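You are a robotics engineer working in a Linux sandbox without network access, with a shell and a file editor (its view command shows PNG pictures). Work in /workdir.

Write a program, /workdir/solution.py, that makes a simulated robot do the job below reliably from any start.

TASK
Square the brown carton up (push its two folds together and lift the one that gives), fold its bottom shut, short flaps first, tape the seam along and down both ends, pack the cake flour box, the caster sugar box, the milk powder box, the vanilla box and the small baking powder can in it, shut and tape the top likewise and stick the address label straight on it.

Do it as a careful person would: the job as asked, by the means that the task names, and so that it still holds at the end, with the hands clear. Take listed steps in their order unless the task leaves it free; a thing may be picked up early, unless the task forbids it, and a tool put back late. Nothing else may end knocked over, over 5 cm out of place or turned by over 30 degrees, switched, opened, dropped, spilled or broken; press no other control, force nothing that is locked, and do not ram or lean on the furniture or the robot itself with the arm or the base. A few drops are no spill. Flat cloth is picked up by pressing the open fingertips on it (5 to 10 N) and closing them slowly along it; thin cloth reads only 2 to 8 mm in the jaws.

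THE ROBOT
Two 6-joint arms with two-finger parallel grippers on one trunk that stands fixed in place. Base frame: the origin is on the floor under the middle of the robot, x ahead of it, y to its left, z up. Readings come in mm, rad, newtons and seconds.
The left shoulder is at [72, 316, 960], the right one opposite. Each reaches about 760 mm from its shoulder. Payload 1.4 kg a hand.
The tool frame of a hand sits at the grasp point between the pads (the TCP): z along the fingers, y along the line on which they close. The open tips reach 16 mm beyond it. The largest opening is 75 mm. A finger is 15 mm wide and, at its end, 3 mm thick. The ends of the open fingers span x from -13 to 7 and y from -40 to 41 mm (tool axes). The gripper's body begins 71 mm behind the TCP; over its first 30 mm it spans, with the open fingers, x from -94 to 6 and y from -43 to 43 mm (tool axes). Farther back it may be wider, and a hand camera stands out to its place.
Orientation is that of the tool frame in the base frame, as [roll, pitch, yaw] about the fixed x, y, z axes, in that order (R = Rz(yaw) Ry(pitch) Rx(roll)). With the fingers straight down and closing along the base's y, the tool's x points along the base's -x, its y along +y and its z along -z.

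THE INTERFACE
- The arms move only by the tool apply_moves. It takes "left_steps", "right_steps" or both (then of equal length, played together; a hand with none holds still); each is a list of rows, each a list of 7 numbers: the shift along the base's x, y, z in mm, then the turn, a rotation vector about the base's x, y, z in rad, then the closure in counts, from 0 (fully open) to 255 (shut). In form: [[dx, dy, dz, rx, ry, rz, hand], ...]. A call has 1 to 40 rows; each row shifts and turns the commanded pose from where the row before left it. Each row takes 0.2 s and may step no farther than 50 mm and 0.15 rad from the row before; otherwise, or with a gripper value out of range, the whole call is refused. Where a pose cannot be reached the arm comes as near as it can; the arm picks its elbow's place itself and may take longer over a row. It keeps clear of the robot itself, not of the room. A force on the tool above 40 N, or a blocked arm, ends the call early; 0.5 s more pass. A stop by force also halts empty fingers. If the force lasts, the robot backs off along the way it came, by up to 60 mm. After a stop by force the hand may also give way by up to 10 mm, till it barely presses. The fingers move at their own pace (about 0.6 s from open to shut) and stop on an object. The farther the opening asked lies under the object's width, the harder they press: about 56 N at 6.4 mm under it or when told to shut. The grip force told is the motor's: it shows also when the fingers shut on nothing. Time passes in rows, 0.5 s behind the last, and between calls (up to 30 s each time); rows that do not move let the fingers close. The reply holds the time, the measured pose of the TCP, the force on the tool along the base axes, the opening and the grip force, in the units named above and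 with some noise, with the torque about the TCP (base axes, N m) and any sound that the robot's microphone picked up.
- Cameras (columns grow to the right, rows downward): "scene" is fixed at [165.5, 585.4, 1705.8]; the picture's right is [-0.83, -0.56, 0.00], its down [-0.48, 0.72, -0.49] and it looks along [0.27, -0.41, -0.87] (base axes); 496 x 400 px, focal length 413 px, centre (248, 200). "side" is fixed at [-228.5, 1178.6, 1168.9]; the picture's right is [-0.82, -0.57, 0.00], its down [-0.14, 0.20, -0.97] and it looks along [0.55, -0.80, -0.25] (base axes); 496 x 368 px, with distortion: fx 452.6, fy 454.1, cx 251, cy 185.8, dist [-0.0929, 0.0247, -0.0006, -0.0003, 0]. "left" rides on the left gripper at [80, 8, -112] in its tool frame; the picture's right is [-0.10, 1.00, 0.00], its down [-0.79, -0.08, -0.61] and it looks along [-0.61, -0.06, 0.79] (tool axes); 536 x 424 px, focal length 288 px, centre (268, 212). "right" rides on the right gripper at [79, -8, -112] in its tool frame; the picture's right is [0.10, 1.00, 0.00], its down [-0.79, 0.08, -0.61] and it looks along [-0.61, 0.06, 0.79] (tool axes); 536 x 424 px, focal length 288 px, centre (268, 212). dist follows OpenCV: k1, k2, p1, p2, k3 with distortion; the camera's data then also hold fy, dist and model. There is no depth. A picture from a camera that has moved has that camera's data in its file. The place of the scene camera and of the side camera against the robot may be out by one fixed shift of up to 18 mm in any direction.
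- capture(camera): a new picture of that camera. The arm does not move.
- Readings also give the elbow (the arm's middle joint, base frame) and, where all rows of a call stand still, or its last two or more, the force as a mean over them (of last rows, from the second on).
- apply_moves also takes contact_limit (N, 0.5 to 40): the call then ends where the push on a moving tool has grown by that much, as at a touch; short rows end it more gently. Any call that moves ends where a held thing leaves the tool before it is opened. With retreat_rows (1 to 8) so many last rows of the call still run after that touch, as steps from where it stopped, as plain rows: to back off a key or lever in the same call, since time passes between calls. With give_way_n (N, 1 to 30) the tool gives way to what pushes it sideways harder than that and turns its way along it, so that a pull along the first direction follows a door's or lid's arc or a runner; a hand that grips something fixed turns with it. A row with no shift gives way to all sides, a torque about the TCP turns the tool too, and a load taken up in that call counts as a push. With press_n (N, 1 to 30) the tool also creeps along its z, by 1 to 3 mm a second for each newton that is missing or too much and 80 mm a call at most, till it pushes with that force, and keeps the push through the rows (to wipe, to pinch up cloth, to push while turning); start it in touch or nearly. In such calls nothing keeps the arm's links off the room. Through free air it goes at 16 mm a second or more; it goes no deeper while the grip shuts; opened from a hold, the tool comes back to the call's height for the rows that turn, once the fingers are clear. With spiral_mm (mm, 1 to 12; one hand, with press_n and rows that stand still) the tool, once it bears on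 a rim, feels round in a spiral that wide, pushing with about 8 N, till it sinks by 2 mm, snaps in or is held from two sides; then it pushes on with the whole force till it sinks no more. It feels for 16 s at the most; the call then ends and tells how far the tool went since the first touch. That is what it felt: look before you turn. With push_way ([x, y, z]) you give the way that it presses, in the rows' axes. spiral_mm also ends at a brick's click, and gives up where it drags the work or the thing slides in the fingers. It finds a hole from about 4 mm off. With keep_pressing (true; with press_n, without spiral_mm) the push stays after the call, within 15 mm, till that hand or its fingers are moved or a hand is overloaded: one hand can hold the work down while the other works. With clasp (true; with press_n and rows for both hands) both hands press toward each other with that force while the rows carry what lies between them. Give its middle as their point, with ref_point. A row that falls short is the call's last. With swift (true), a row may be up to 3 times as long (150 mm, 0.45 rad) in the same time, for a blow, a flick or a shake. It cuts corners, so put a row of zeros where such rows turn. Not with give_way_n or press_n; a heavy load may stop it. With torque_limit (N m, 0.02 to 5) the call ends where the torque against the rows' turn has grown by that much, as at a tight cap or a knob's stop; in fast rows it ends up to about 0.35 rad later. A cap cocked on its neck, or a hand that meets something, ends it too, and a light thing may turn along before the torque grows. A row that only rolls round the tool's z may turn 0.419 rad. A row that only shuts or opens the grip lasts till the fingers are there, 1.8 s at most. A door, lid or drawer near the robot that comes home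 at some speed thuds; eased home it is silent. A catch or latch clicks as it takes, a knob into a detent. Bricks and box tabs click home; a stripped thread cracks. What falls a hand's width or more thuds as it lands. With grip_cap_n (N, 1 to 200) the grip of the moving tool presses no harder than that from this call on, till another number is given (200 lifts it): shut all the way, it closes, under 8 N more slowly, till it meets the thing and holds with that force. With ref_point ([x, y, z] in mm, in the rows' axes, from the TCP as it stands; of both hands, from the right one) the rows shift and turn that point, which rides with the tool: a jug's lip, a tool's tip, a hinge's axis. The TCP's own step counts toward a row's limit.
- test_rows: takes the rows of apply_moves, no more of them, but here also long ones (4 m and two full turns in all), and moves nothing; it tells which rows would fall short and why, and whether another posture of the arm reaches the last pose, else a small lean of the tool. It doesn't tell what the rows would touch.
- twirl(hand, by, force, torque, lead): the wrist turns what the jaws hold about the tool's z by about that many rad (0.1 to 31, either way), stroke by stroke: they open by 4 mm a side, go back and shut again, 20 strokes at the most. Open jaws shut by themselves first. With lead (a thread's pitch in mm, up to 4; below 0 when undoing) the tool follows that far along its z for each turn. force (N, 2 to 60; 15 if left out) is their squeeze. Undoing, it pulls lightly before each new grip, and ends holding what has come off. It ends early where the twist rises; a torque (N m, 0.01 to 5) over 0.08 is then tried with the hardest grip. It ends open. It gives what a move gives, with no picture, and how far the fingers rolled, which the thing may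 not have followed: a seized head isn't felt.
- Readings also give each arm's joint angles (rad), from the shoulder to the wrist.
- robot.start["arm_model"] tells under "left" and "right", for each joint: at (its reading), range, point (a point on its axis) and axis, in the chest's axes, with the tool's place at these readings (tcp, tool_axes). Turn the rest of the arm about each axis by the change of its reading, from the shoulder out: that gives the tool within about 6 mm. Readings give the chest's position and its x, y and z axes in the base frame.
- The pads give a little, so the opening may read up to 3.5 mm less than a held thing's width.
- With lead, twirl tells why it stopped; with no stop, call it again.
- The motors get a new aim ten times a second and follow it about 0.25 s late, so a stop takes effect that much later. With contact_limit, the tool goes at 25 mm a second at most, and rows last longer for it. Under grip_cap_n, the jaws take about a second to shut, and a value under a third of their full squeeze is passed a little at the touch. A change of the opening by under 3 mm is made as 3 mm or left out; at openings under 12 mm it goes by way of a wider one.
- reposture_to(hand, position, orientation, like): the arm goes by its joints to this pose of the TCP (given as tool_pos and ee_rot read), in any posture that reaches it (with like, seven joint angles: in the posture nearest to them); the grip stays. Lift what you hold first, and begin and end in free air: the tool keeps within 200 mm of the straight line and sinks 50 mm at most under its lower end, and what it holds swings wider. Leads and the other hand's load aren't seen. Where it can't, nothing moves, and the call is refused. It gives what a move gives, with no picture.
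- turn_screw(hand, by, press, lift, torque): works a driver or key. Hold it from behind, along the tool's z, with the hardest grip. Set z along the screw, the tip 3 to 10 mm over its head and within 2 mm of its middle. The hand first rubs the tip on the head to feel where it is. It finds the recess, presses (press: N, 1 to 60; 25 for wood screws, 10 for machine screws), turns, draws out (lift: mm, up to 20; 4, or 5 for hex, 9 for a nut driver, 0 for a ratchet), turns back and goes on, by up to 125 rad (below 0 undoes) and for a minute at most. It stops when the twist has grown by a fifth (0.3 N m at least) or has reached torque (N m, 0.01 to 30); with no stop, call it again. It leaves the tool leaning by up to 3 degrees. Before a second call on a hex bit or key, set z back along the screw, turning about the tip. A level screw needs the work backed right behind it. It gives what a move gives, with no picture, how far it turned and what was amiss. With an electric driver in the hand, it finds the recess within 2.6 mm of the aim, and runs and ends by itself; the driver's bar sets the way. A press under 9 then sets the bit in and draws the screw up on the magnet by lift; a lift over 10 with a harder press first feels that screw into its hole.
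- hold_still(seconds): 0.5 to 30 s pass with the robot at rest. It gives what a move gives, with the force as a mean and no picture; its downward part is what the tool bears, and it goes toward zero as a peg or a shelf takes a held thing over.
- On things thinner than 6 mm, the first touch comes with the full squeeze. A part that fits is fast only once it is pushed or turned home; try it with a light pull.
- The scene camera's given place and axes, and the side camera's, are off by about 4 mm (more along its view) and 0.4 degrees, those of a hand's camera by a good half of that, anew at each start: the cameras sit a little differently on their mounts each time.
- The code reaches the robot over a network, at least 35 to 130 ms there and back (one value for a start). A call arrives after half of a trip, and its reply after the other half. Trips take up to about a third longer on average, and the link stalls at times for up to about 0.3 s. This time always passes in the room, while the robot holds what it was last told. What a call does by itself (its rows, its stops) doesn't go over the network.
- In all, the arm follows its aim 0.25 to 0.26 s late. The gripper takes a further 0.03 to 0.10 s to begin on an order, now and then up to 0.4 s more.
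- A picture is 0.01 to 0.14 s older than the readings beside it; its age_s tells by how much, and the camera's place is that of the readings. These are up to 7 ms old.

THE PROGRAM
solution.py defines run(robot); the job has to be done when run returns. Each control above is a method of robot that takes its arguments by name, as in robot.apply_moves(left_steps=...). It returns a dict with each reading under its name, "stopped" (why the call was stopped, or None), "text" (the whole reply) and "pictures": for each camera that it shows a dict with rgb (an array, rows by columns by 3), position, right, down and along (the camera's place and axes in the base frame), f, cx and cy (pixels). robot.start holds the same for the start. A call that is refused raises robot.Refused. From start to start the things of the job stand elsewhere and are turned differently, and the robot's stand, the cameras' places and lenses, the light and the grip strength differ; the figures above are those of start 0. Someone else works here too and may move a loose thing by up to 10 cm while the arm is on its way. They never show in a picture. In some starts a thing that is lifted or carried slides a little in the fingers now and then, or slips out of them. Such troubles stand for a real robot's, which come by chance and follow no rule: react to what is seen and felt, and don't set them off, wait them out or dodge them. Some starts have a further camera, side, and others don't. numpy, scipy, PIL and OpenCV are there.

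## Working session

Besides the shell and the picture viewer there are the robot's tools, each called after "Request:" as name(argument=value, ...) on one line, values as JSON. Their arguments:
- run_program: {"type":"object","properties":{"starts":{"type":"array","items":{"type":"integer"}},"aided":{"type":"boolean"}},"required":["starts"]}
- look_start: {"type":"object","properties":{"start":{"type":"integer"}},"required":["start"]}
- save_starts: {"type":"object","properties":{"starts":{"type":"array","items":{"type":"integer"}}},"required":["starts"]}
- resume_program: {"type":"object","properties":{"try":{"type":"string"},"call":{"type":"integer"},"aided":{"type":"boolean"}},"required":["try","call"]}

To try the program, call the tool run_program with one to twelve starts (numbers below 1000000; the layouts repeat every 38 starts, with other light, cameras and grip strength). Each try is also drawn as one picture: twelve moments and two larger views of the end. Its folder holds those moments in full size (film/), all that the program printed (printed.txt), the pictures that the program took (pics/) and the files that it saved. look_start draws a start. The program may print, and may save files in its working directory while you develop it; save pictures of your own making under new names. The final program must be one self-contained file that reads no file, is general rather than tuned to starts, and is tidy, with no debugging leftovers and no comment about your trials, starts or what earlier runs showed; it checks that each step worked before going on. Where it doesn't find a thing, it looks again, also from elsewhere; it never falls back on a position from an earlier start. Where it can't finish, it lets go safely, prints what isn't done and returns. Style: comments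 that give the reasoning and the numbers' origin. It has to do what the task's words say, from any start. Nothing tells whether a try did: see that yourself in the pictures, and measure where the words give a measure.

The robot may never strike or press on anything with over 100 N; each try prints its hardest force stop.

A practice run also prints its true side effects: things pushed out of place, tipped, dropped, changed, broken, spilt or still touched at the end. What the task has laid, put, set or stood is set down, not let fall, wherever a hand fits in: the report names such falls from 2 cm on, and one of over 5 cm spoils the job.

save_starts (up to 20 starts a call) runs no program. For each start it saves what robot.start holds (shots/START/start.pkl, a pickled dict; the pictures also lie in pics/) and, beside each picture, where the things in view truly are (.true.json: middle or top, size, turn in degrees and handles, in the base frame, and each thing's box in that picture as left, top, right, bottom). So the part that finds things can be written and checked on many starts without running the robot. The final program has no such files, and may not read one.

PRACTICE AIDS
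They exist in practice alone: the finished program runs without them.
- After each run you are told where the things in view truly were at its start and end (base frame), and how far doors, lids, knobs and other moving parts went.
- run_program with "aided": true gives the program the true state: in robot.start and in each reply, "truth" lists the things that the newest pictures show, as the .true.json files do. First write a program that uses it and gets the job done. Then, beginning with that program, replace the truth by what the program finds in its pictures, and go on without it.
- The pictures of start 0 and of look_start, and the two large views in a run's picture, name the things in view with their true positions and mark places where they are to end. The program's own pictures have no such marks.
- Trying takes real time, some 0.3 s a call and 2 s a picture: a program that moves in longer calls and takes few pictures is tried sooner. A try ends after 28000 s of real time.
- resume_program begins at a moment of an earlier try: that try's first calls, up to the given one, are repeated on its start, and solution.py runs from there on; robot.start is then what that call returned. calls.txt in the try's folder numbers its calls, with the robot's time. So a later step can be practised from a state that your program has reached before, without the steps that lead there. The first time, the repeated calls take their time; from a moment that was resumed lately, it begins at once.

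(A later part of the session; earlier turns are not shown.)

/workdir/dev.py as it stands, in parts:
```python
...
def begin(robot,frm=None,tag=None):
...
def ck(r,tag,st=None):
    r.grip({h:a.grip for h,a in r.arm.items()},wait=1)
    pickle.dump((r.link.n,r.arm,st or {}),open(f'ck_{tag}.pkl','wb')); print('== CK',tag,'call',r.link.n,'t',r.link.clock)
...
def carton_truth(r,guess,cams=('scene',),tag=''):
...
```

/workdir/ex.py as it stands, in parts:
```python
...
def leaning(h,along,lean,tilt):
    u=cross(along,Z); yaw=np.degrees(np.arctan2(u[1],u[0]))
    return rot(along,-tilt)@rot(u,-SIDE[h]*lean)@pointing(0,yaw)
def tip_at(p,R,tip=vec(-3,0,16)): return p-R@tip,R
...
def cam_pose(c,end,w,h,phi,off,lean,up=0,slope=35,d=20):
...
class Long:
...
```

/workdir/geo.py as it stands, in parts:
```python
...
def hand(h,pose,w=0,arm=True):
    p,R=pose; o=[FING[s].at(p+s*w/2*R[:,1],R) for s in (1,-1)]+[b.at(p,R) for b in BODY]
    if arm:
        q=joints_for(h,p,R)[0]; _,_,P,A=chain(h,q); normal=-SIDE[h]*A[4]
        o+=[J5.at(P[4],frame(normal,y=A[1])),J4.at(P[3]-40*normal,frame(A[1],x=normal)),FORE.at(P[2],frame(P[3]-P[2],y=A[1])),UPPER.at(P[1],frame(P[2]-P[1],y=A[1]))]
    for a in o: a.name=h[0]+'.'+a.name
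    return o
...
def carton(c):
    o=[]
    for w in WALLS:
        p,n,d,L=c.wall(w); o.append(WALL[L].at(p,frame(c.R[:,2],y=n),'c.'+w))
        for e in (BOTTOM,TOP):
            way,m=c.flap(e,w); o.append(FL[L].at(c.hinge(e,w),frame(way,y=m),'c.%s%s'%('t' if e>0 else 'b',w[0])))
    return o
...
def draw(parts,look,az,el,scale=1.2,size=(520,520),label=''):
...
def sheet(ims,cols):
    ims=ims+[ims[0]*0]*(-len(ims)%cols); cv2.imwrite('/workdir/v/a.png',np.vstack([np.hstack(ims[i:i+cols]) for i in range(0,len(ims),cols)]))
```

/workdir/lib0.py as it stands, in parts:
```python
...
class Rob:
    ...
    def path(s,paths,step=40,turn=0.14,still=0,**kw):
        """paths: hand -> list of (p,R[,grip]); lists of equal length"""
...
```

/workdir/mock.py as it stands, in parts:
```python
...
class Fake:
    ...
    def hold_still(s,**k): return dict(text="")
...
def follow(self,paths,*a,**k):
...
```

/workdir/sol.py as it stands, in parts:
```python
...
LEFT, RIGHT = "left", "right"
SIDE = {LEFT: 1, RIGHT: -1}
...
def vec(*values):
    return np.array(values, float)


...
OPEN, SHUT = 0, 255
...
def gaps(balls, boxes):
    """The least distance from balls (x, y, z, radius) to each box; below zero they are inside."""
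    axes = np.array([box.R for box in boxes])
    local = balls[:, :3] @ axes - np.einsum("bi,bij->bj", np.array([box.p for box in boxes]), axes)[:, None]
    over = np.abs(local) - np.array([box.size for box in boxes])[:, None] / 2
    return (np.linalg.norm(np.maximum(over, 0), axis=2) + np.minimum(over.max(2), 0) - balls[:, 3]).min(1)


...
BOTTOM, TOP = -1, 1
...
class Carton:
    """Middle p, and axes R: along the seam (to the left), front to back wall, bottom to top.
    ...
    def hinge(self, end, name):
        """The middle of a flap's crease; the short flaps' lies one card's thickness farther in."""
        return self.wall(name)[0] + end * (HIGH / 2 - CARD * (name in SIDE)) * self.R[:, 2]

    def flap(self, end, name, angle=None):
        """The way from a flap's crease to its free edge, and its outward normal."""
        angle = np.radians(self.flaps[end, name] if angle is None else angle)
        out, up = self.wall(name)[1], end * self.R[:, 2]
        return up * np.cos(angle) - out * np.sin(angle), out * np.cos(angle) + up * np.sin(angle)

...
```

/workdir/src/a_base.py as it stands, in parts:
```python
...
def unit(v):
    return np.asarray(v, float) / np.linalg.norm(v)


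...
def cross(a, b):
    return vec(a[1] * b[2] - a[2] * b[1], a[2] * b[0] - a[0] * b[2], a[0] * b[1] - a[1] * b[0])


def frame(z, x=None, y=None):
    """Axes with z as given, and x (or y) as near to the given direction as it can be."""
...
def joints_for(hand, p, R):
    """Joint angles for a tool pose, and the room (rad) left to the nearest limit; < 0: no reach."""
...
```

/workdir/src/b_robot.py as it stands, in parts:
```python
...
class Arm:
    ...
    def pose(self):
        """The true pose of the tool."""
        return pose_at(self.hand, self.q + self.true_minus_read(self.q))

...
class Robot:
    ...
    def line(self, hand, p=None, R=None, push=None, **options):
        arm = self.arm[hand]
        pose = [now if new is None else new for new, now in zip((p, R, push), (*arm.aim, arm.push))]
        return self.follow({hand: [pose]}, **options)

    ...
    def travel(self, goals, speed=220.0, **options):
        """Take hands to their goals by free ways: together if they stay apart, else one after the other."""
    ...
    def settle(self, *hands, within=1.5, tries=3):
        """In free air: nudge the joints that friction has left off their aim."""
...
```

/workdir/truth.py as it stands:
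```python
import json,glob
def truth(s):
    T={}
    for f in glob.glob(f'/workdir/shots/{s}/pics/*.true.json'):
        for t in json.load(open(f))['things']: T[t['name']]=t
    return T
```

View /workdir/v/a.png

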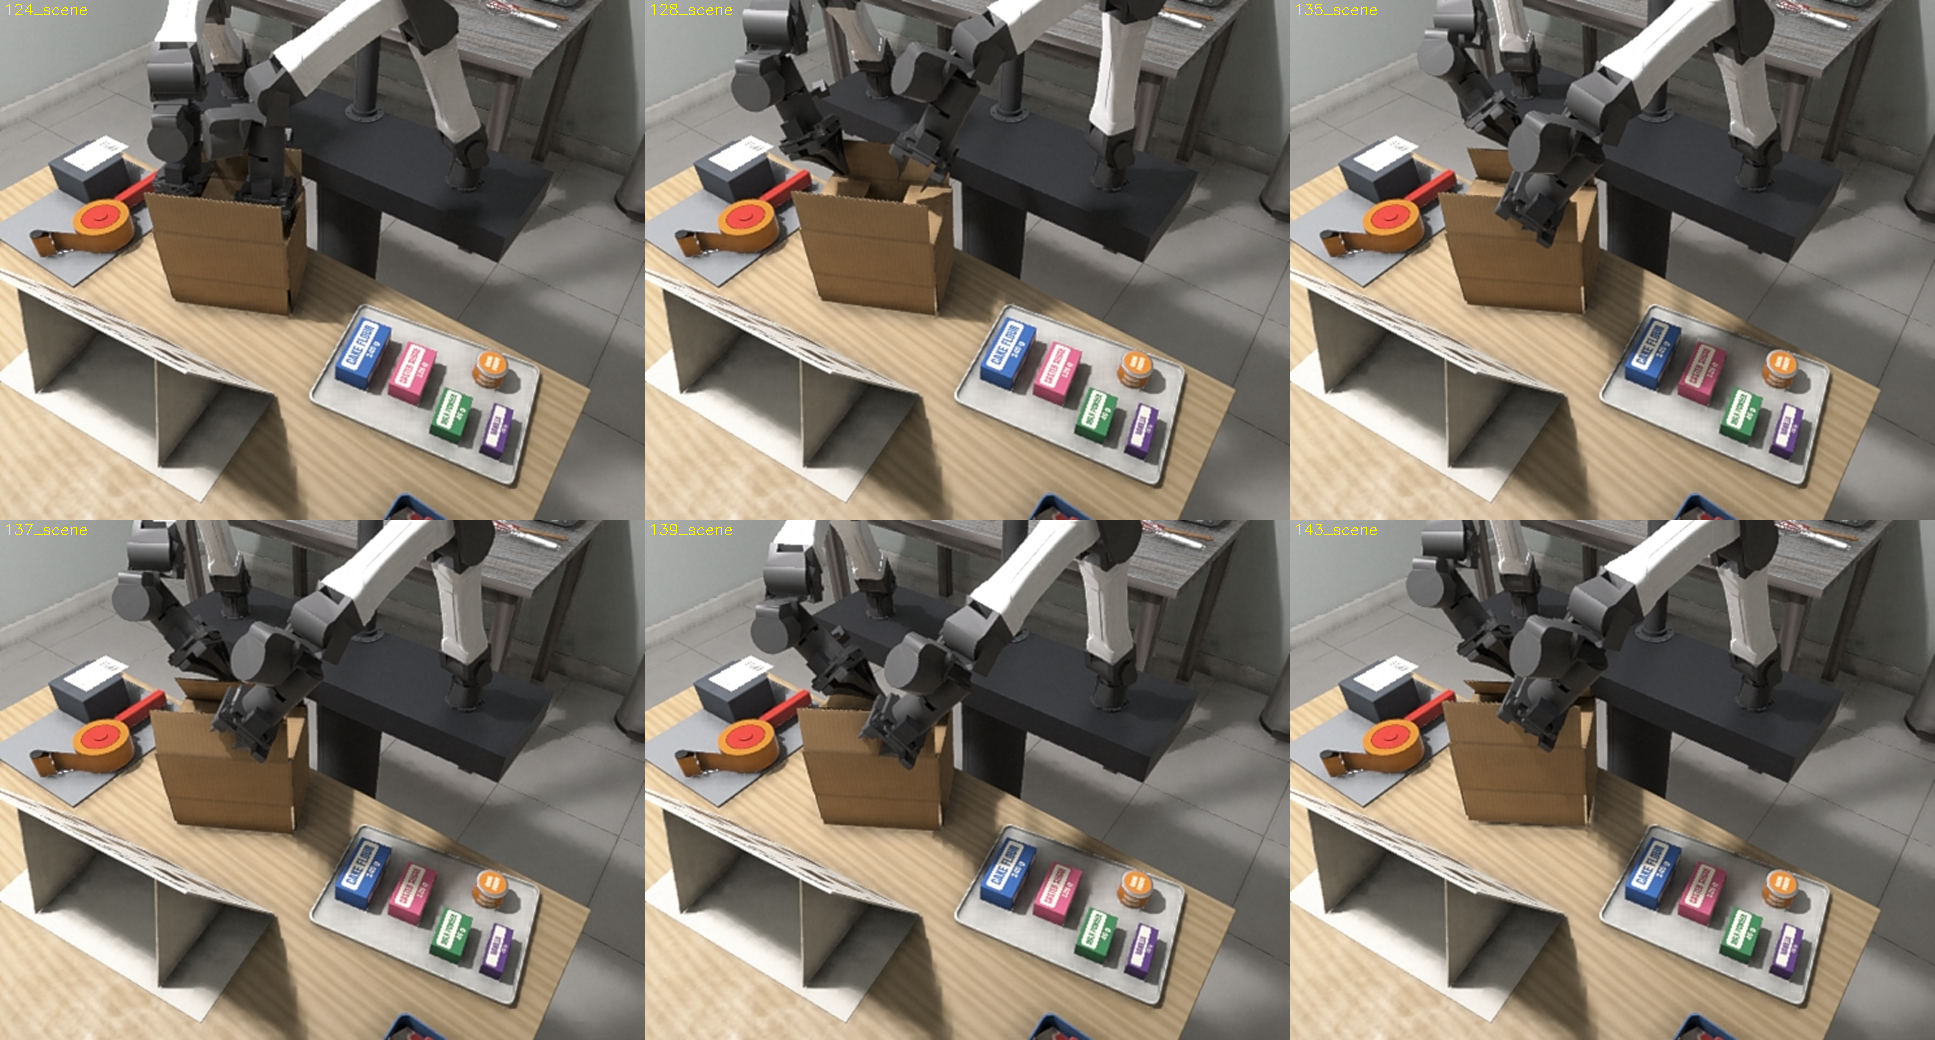

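```bash
cd /workdir
cat >> ex.py <<'EOF'
def end_pinch(c,key,h,phi,lean,bulk,off=96,r0=55):
    way,n=c.flap(*key,phi); s=SIDE[h]; along=c.R[:,0]*np.sign(c.R[1,0]); l=np.radians(lean)
    return c.hinge(*key)+r0*way+1.75*n+s*off*along,frame(-way*np.cos(l)-s*along*np.sin(l),x=bulk*(s*along*np.cos(l)-way*np.sin(l)))
EOF
cat > /tmp/t.py <<'EOF'
import sys; sys.path.insert(0,'/workdir')
from ex import *; import geo,glob
for (x,y,az,z,end) in ((420,20,115,866,BOTTOM),(420,20,115,794,TOP),(450,-40,110,866,BOTTOM),(380,90,125,866,BOTTOM)):
  al=rot(Z,az)@X; c=Carton(vec(x,y,z),frame(end*Z,x=al)); g=Long(c,end); key=(end,g.far)
  for h in SIDE: c.flaps[end,h]=92
  H=geo.hand(RIGHT,tip_at(g.top-48*g.out-10*Z,leaning(RIGHT,al,0,15)),75); print(x,y,az,z,'holder',joints_for(RIGHT,*tip_at(g.top-48*g.out-10*Z,leaning(RIGHT,al,0,15)))[1].round(2))
  for bulk in (1,-1):
    for lean in (45,60,75,90):
        o=[]
        for f in (0,25,50,68):
            c.flaps[key]=f; P=end_pinch(c,key,LEFT,f,lean,bulk); L=geo.hand(LEFT,P,3.5)
            G=geo.gaps(L,(H if f<60 else [])+[geo.BEAM,geo.MAST]+[b for b in geo.carton(c) if b.name!='c.'+'bt'[end>0]+g.far[0]],25); o.append((float(round(joints_for(LEFT,*P)[1],2)),*list(G.items())[:1]))
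        if min(a[0] for a in o)>-.2: print(' ',bulk,lean,o)
EOF
python3 /tmp/t.py
```

```text
420 20 115 866 holder 0.53
  1 45 [(0.9, ('l.finger|r.j5', 23)), (0.88, ('l.finger|r.finger', 5)), (0.51, ('l.rail|c.bf', -1)), (0.31, ('l.finger|c.bf', -8))]
  1 60 [(0.73,), (0.69, ('l.finger|r.finger', 17)), (0.37, ('l.rail|c.bf', -1)), (0.2, ('l.finger|c.bf', -8))]
  1 75 [(0.54,), (0.54, ('l.finger|r.finger', 23)), (0.3, ('l.finger|c.bf', 11)), (0.15, ('l.finger|c.bf', 4))]
  1 90 [(0.39,), (0.3, ('l.finger|r.finger', 24)), (0.1, ('l.finger|c.left', 16)), (-0.1, ('l.finger|c.left', 5))]
  -1 45 [(-0.19,), (-0.13, ('l.finger|c.left', 22)), (0.03, ('l.finger|c.left', 13)), (0.2, ('l.finger|c.left', 5))]
420 20 115 794 holder 0.79
  1 45 [(0.95, ('l.finger|r.j5', 23)), (0.7, ('l.finger|r.finger', 5)), (0.38, ('l.rail|c.tb', -1)), (0.12, ('l.finger|c.tb', -8))]
  1 60 [(0.73,), (0.53, ('l.finger|r.finger', 17)), (0.27, ('l.rail|c.tb', -1)), (-0.16, ('l.finger|c.tb', -8))]
  -1 45 [(-0.19,), (-0.13, ('l.finger|c.tl', 22)), (0.03, ('l.finger|c.tl', 14)), (-0.13, ('l.finger|c.tl', 6))]
450 -40 110 866 holder 0.57
  1 45 [(0.81, ('l.finger|r.j5', 23)), (1.13, ('l.finger|r.finger', 5)), (0.74, ('l.rail|c.bf', -1)), (0.55, ('l.finger|c.bf', -8))]
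  1 60 [(0.76,), (0.93, ('l.finger|r.finger', 17)), (0.61, ('l.rail|c.bf', -1)), (0.44, ('l.finger|c.bf', -8))]
  1 75 [(0.58,), (0.77, ('l.finger|r.finger', 23)), (0.54, ('l.finger|c.bf', 11)), (0.26, ('l.finger|c.bf', 4))]
  1 90 [(0.48,), (0.38, ('l.finger|r.finger', 24)), (0.22, ('l.finger|c.left', 16)), (0.06, ('l.finger|c.left', 5))]
380 90 125 866 holder 0.47
  1 45 [(0.92, ('l.finger|r.j5', 24)), (0.63, ('l.finger|r.finger', 5)), (0.29, ('l.rail|c.bf', -1)), (0.07, ('l.finger|c.bf', -8))]
  1 60 [(0.71,), (0.44, ('l.finger|r.finger', 17)), (0.13, ('l.rail|c.bf', -1)), (-0.07, ('l.finger|c.bf', -8))]
  1 75 [(0.5,), (0.27, ('l.finger|r.finger', 23)), (0.02, ('l.finger|c.bf', 11)), (-0.14, ('l.finger|c.bf', 4))]
  -1 45 [(-0.13,), (-0.12, ('l.finger|c.left', 22)), (0.01, ('l.finger|c.left', 13)), (-0.11, ('l.finger|c.left', 5))]
```

```bash
cd /workdir && cat >> ex.py <<'EOF'
def flat_cam(c,end,w,phi,off,lean,slope,d,h=LEFT):
    along=unit(c.R[:,0]*[1,1,0]); out=cross(along,Z); way,n=c.flap(end,w,phi); R=leaning(h,along,lean,90-slope)
    up=-out*np.cos(np.radians(slope))+Z*np.sin(np.radians(slope))
    return tip_at(c.hinge(end,w)+75*way+3.5*n+SIDE[h]*off*along-d*(up if up@n<0 else way),R,vec(7,0,16))
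EOF
cat > /tmp/t.py <<'EOF'
import sys; sys.path.insert(0,'/workdir')
from ex import *; import geo,glob
ims=[]
for (x,y,az,z,end) in ((420,20,115,866,BOTTOM),(420,20,115,794,TOP),(380,90,125,794,TOP)):
  al=rot(Z,az)@X; c=Carton(vec(x,y,z),frame(end*Z,x=al)); g=Long(c,end); key=(end,g.far); print(x,y,az,z)
  for h in SIDE: c.flaps[end,h]=92
  H=geo.hand(RIGHT,tip_at(g.top-48*g.out-10*Z,leaning(RIGHT,al,0,15)),75)
  for lean in (30,40,50):
    for off in (50,70):
        o=[]
        for f,sl,d in ((0,32,18),(25,32,26),(48,32,30),(70,50,22),(90,65,22)):
            c.flaps[key]=f; P=flat_cam(c,end,g.far,f,off,lean,sl,d); L=geo.hand(LEFT,P,0)
            G=geo.gaps(L,(H if f<60 else [])+[geo.BEAM,geo.MAST]+[b for b in geo.carton(c) if b.name!='c.'+'bt'[end>0]+g.far[0]],25); o.append((float(round(joints_for(LEFT,*P)[1],2)),*list(G.items())[:1]))
            if (lean,off,end)==(40,70,BOTTOM) and f in (0,48): ims+=[geo.draw(L+H+geo.carton(c),c.p+100*Z,a,e,1.2) for a,e in ((115,5),(25,15),(205,80))]
        print(' ',lean,off,o)
geo.sheet(ims,3)
EOF
python3 /tmp/t.py
```

```text
420 20 115 866
  30 50 [(0.94, ('l.camera|c.bf', -1)), (0.86, ('l.camera|c.bf', -8)), (0.77, ('l.finger|r.finger', -7)), (0.92, ('l.camera|c.bf', 7)), (1.05, ('l.camera|c.bf', 0))]
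  30 70 [(0.88, ('l.camera|c.bf', 11)), (0.8, ('l.camera|c.bf', 3)), (0.71, ('l.camera|c.bf', 5)), (0.86, ('l.camera|c.bf', 13)), (0.98, ('l.finger|c.bl', 3))]
  40 50 [(0.85, ('l.finger|r.finger', 12)), (0.76, ('l.finger|r.finger', 3)), (0.67, ('l.finger|r.finger', 0)), (0.79, ('l.camera|c.bf', 7)), (0.9, ('l.camera|c.bf', 2))]
  40 70 [(0.79,), (0.7, ('l.camera|c.bf', 17)), (0.61, ('l.finger|r.finger', 15)), (0.73, ('l.finger|c.bl', 16)), (0.84, ('l.finger|c.bl', 3))]
  50 50 [(0.78, ('l.finger|r.finger', 20)), (0.69, ('l.finger|r.finger', 9)), (0.59, ('l.finger|r.finger', 5)), (0.69, ('l.camera|c.bf', 15)), (0.78, ('l.finger|c.bl', 3))]
  50 70 [(0.74,), (0.64, ('l.finger|r.finger', 22)), (0.54, ('l.finger|r.finger', 19)), (0.63, ('l.finger|c.bl', 16)), (0.73, ('l.finger|c.bl', 3))]
420 20 115 794
  30 50 [(0.77, ('l.camera|c.tb', -1)), (0.69, ('l.camera|c.tb', -8)), (0.62, ('l.finger|r.finger', -7)), (0.75, ('l.camera|c.tb', 7)), (0.88, ('l.camera|c.tb', 0))]
  30 70 [(0.7, ('l.camera|c.tb', 11)), (0.62, ('l.camera|c.tb', 3)), (0.55, ('l.camera|c.tb', 5)), (0.68, ('l.camera|c.tb', 13)), (0.81, ('l.finger|c.tl', 3))]
  40 50 [(0.68, ('l.finger|r.finger', 12)), (0.6, ('l.finger|r.finger', 3)), (0.52, ('l.finger|r.finger', 0)), (0.63, ('l.camera|c.tb', 7)), (0.75, ('l.camera|c.tb', 2))]
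  40 70 [(0.62,), (0.54, ('l.camera|c.tb', 17)), (0.46, ('l.finger|r.finger', 15)), (0.57, ('l.finger|c.tl', 16)), (0.69, ('l.finger|c.tl', 3))]
  50 50 [(0.64, ('l.finger|r.finger', 20)), (0.55, ('l.finger|r.finger', 9)), (0.47, ('l.finger|r.finger', 5)), (0.55, ('l.camera|c.tb', 15)), (0.65, ('l.finger|c.tl', 3))]
  50 70 [(0.58,), (0.49, ('l.finger|r.finger', 22)), (0.41, ('l.finger|r.finger', 19)), (0.49, ('l.finger|c.tl', 16)), (0.6, ('l.finger|c.tl', 3))]
380 90 125 794
  30 50 [(0.47, ('l.camera|c.tb', -1)), (0.41, ('l.camera|c.tb', -8)), (0.35, ('l.finger|r.finger', -7)), (0.46, ('l.camera|c.tb', 7)), (0.56, ('l.camera|c.tb', 0))]
  30 70 [(0.41, ('l.camera|c.tb', 11)), (0.35, ('l.camera|c.tb', 3)), (0.28, ('l.camera|c.tb', 5)), (0.4, ('l.camera|c.tb', 13)), (0.5, ('l.finger|c.tl', 3))]
  40 50 [(0.38, ('l.finger|r.finger', 12)), (0.31, ('l.finger|r.finger', 3)), (0.23, ('l.finger|r.finger', 0)), (0.33, ('l.camera|c.tb', 7)), (0.43, ('l.camera|c.tb', 2))]
  40 70 [(0.32,), (0.25, ('l.camera|c.tb', 17)), (0.17, ('l.finger|r.finger', 15)), (0.28, ('l.finger|c.tl', 16)), (0.37, ('l.finger|c.tl', 3))]
  50 50 [(0.32, ('l.finger|r.finger', 20)), (0.24, ('l.finger|r.finger', 9)), (0.16, ('l.finger|r.finger', 5)), (0.23, ('l.camera|c.tb', 15)), (0.32, ('l.finger|c.tl', 3))]
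  50 70 [(0.27,), (0.19, ('l.finger|r.finger', 22)), (0.1, ('l.finger|r.finger', 19)), (0.18, ('l.finger|c.tl', 16)), (0.27, ('l.finger|c.tl', 3))]
```

View /workdir/v/a.png

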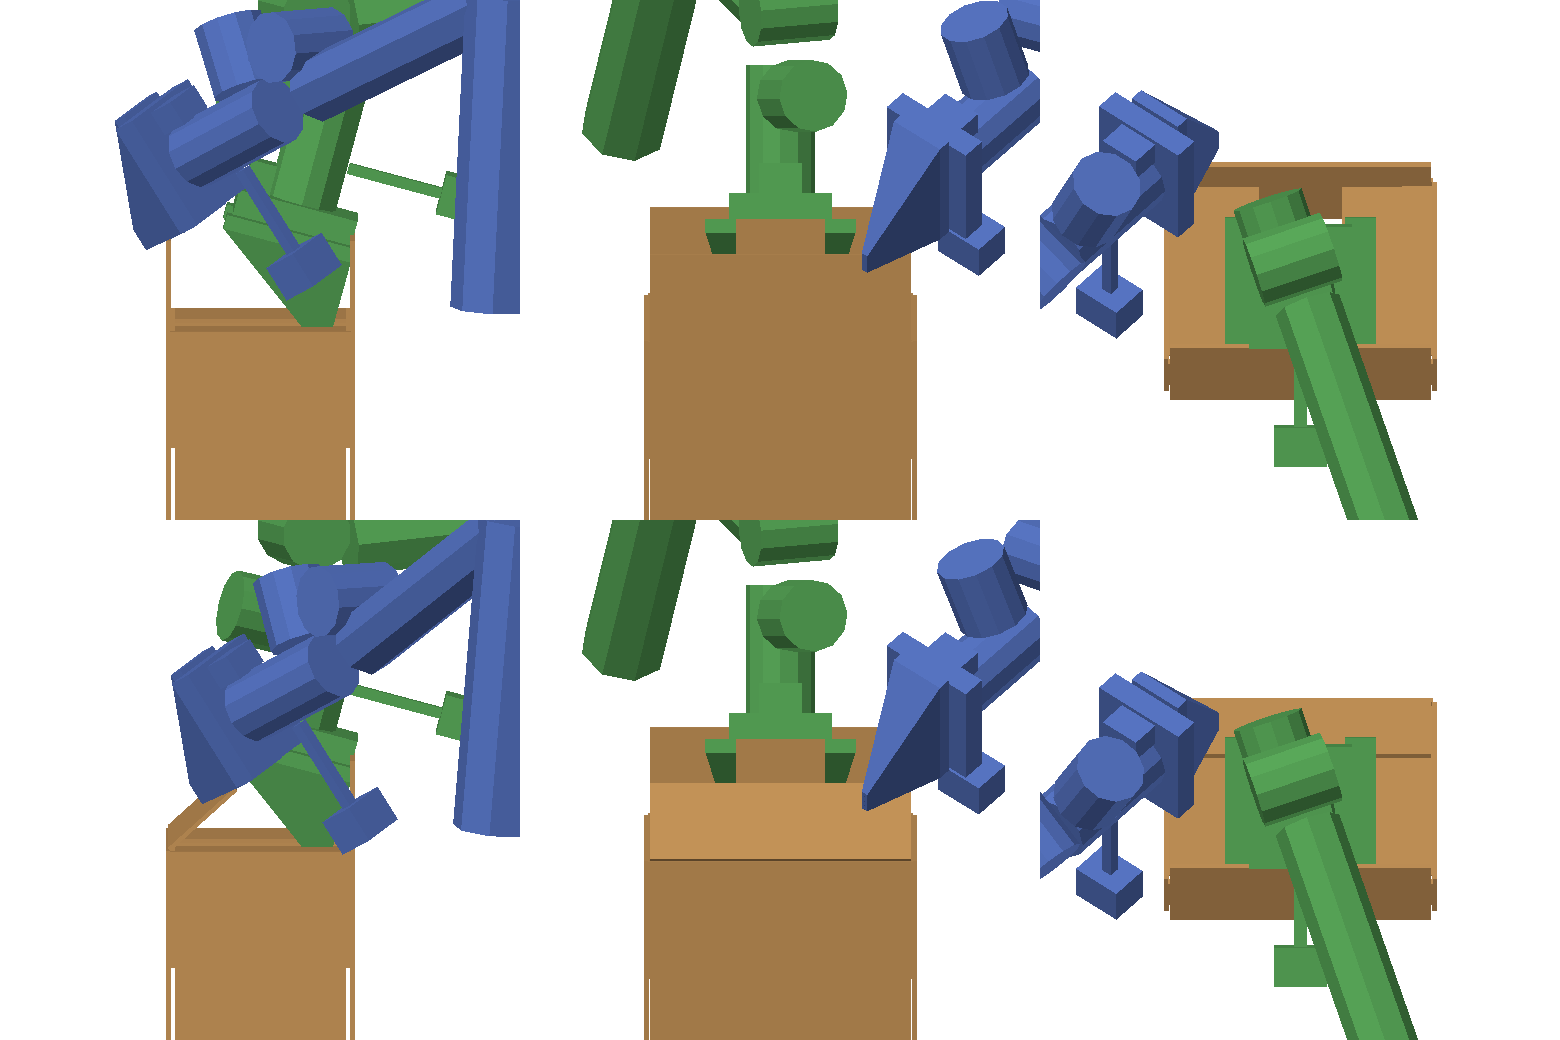

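```bash
cd /workdir && cat >> ex.py <<'EOF'
def long4(r,c,end,hold=6):
    g=Long(c,end); al,out=g.along,g.out; L,Rr=r.arm[LEFT],r.arm[RIGHT]
    def tell(t):
        d=carton_truth(r,c,tag=t); print('   F',L.force,Rr.force,'err',*[a.pose()[0]-a.aim[0] for a in r.arm.values()]); return d
    H=lambda dz,tilt=12:tip_at(g.top-40*out+dz*Z,leaning(RIGHT,al,0,tilt))
    def F(f,dz=0,F=0):
        p,R=flat_cam(c,end,g.far,f,70,42,np.interp(f,(48,70,90),(32,48,62)),np.interp(f,(0,40,70),(18,30,22))); return p+dz*Z,R,-F*(Z+.2*out*(f<60))
    def N(f,dz=0,F=0):
        p,R=cam_pose(c,end,g.near,RIGHT,f,15,15,dz,np.interp(f,(48,90),(40,62)),np.interp(f,(0,40,70),(18,30,22))); return p,R,-F*(Z-.35*out*(f<60))
    Rr.grip=OPEN; L.grip=SHUT; L.touch=vec(7,0,0)
    r.travel({RIGHT:H(40),LEFT:F(0,28)}); r.follow({RIGHT:[H(25)],LEFT:[F(0,14)]},wait=1); r.settle(*SIDE,tries=2)
    r.follow({RIGHT:[(*H(-18),-2*Z)],LEFT:[F(0,-3)]},speed=60,wait=1); tell('held')
    r.follow({LEFT:[F(4,-3,4),F(14,-3,8),F(28,-3,8)]},speed=30,wait=1); assert tell('far28').flaps[end,g.far]>12
    r.follow({LEFT:[F(40,-3,7),F(52,-3,6)]},speed=50,wait=1); tell('far52')
    r.follow({RIGHT:[(*H(30),0*Z),H(100,30)],LEFT:[F(58,-3,6),F(75,-3,6)]},speed=100)
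    r.follow({LEFT:[F(90,-3,12)]},speed=60,wait=1); c=tell('far90'); g=Long(c,end)
    Rr.grip=SHUT; r.travel({RIGHT:N(0,26)}); r.line(RIGHT,*N(0,14),wait=1); r.settle(RIGHT,tries=1)
    r.follow({RIGHT:[N(0,-3),N(4,-3,4),N(14,-3,8),N(28,-3,8)]},speed=30,wait=1); assert tell('near28').flaps[end,g.near]>12
    r.follow({RIGHT:[N(40,-3,7),N(52,-3,6),N(70,-3,6),N(90,-3,9)]},speed=50,wait=1); c=tell('near90')
    r.link.hold_still(seconds=hold); tell('set')
    r.follow({RIGHT:[N(75,0,3),N(55),N(45,30)],LEFT:[F(75,0,3),F(55),F(45,30)]},speed=80,wait=1)
    return tell('rest')
EOF
cat > solution.py <<'EOF'
import sys; sys.path.insert(0,'/workdir')
from ex import *
def run(robot):
    r,st=begin(robot,'038','short'); c=st['c']
    r.link.hold_still(seconds=1)
    c=st['c']=long4(r,c,BOTTOM); ck(r,'long',st)
EOF
sed -i "s/r,st=begin(robot,'038','short'); c=st\['c'\]/r,st=begin(robot,'039','short'); c=st['c']/" solution.py
python3 -O mock.py 1 | grep -v "^   F"
```

```text
MOCK OK calls 13 robot s 25 cpu 0.4
   ! 117 hold_still 
   near long4 219 {'r|carton': -1, 'l|carton': -1}
held
   near long4 220 {'l|carton': -2}
   near long4 221 {'l|carton': 5}
far52
   near long4 223 {'l|carton': -1}
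far90
   near long4 225 {'r|carton': -1}
   near long4 226 {'r|carton': -7}
near90
   ! 118 hold_still 
set
rest
== CK long call 118 t 0.0
```

```bash
cd /workdir; ls; cat solution.py; wc -l ex.py dev.py src/*.py
```

```text
__pycache__
ba.py
ba_008_start3.pkl
ba_008_start36.pkl
big3.pkl
big36.pkl
boxfit.py
build.py
crop.py
dev.py
ex.py
g.py
geo.py
gshape.py
kfit.py
kin.py
lagf.py
lib0.py
mock.py
montage.py
mv.py
pics
rect.py
runs
shots
sid.py
sid2.pkl
sid2.py
sol.py
solution.py
src
start0
t1.py
t2.py
t3.py
t4.py
t5.py
t6.py
t7.py
t7b.py
t8.py
t9.py
t_cal.py
truth.py
v
import sys; sys.path.insert(0,'/workdir')
from ex import *
def run(robot):
    r,st=begin(robot,'039','short'); c=st['c']
    r.link.hold_still(seconds=1)
    c=st['c']=long4(r,c,BOTTOM); ck(r,'long',st)
  229 ex.py
  100 dev.py
  157 src/a_base.py
  245 src/b_robot.py
  118 src/b_room.py
  176 src/c_calib.py
   49 src/d_carton.py
 1074 total
```

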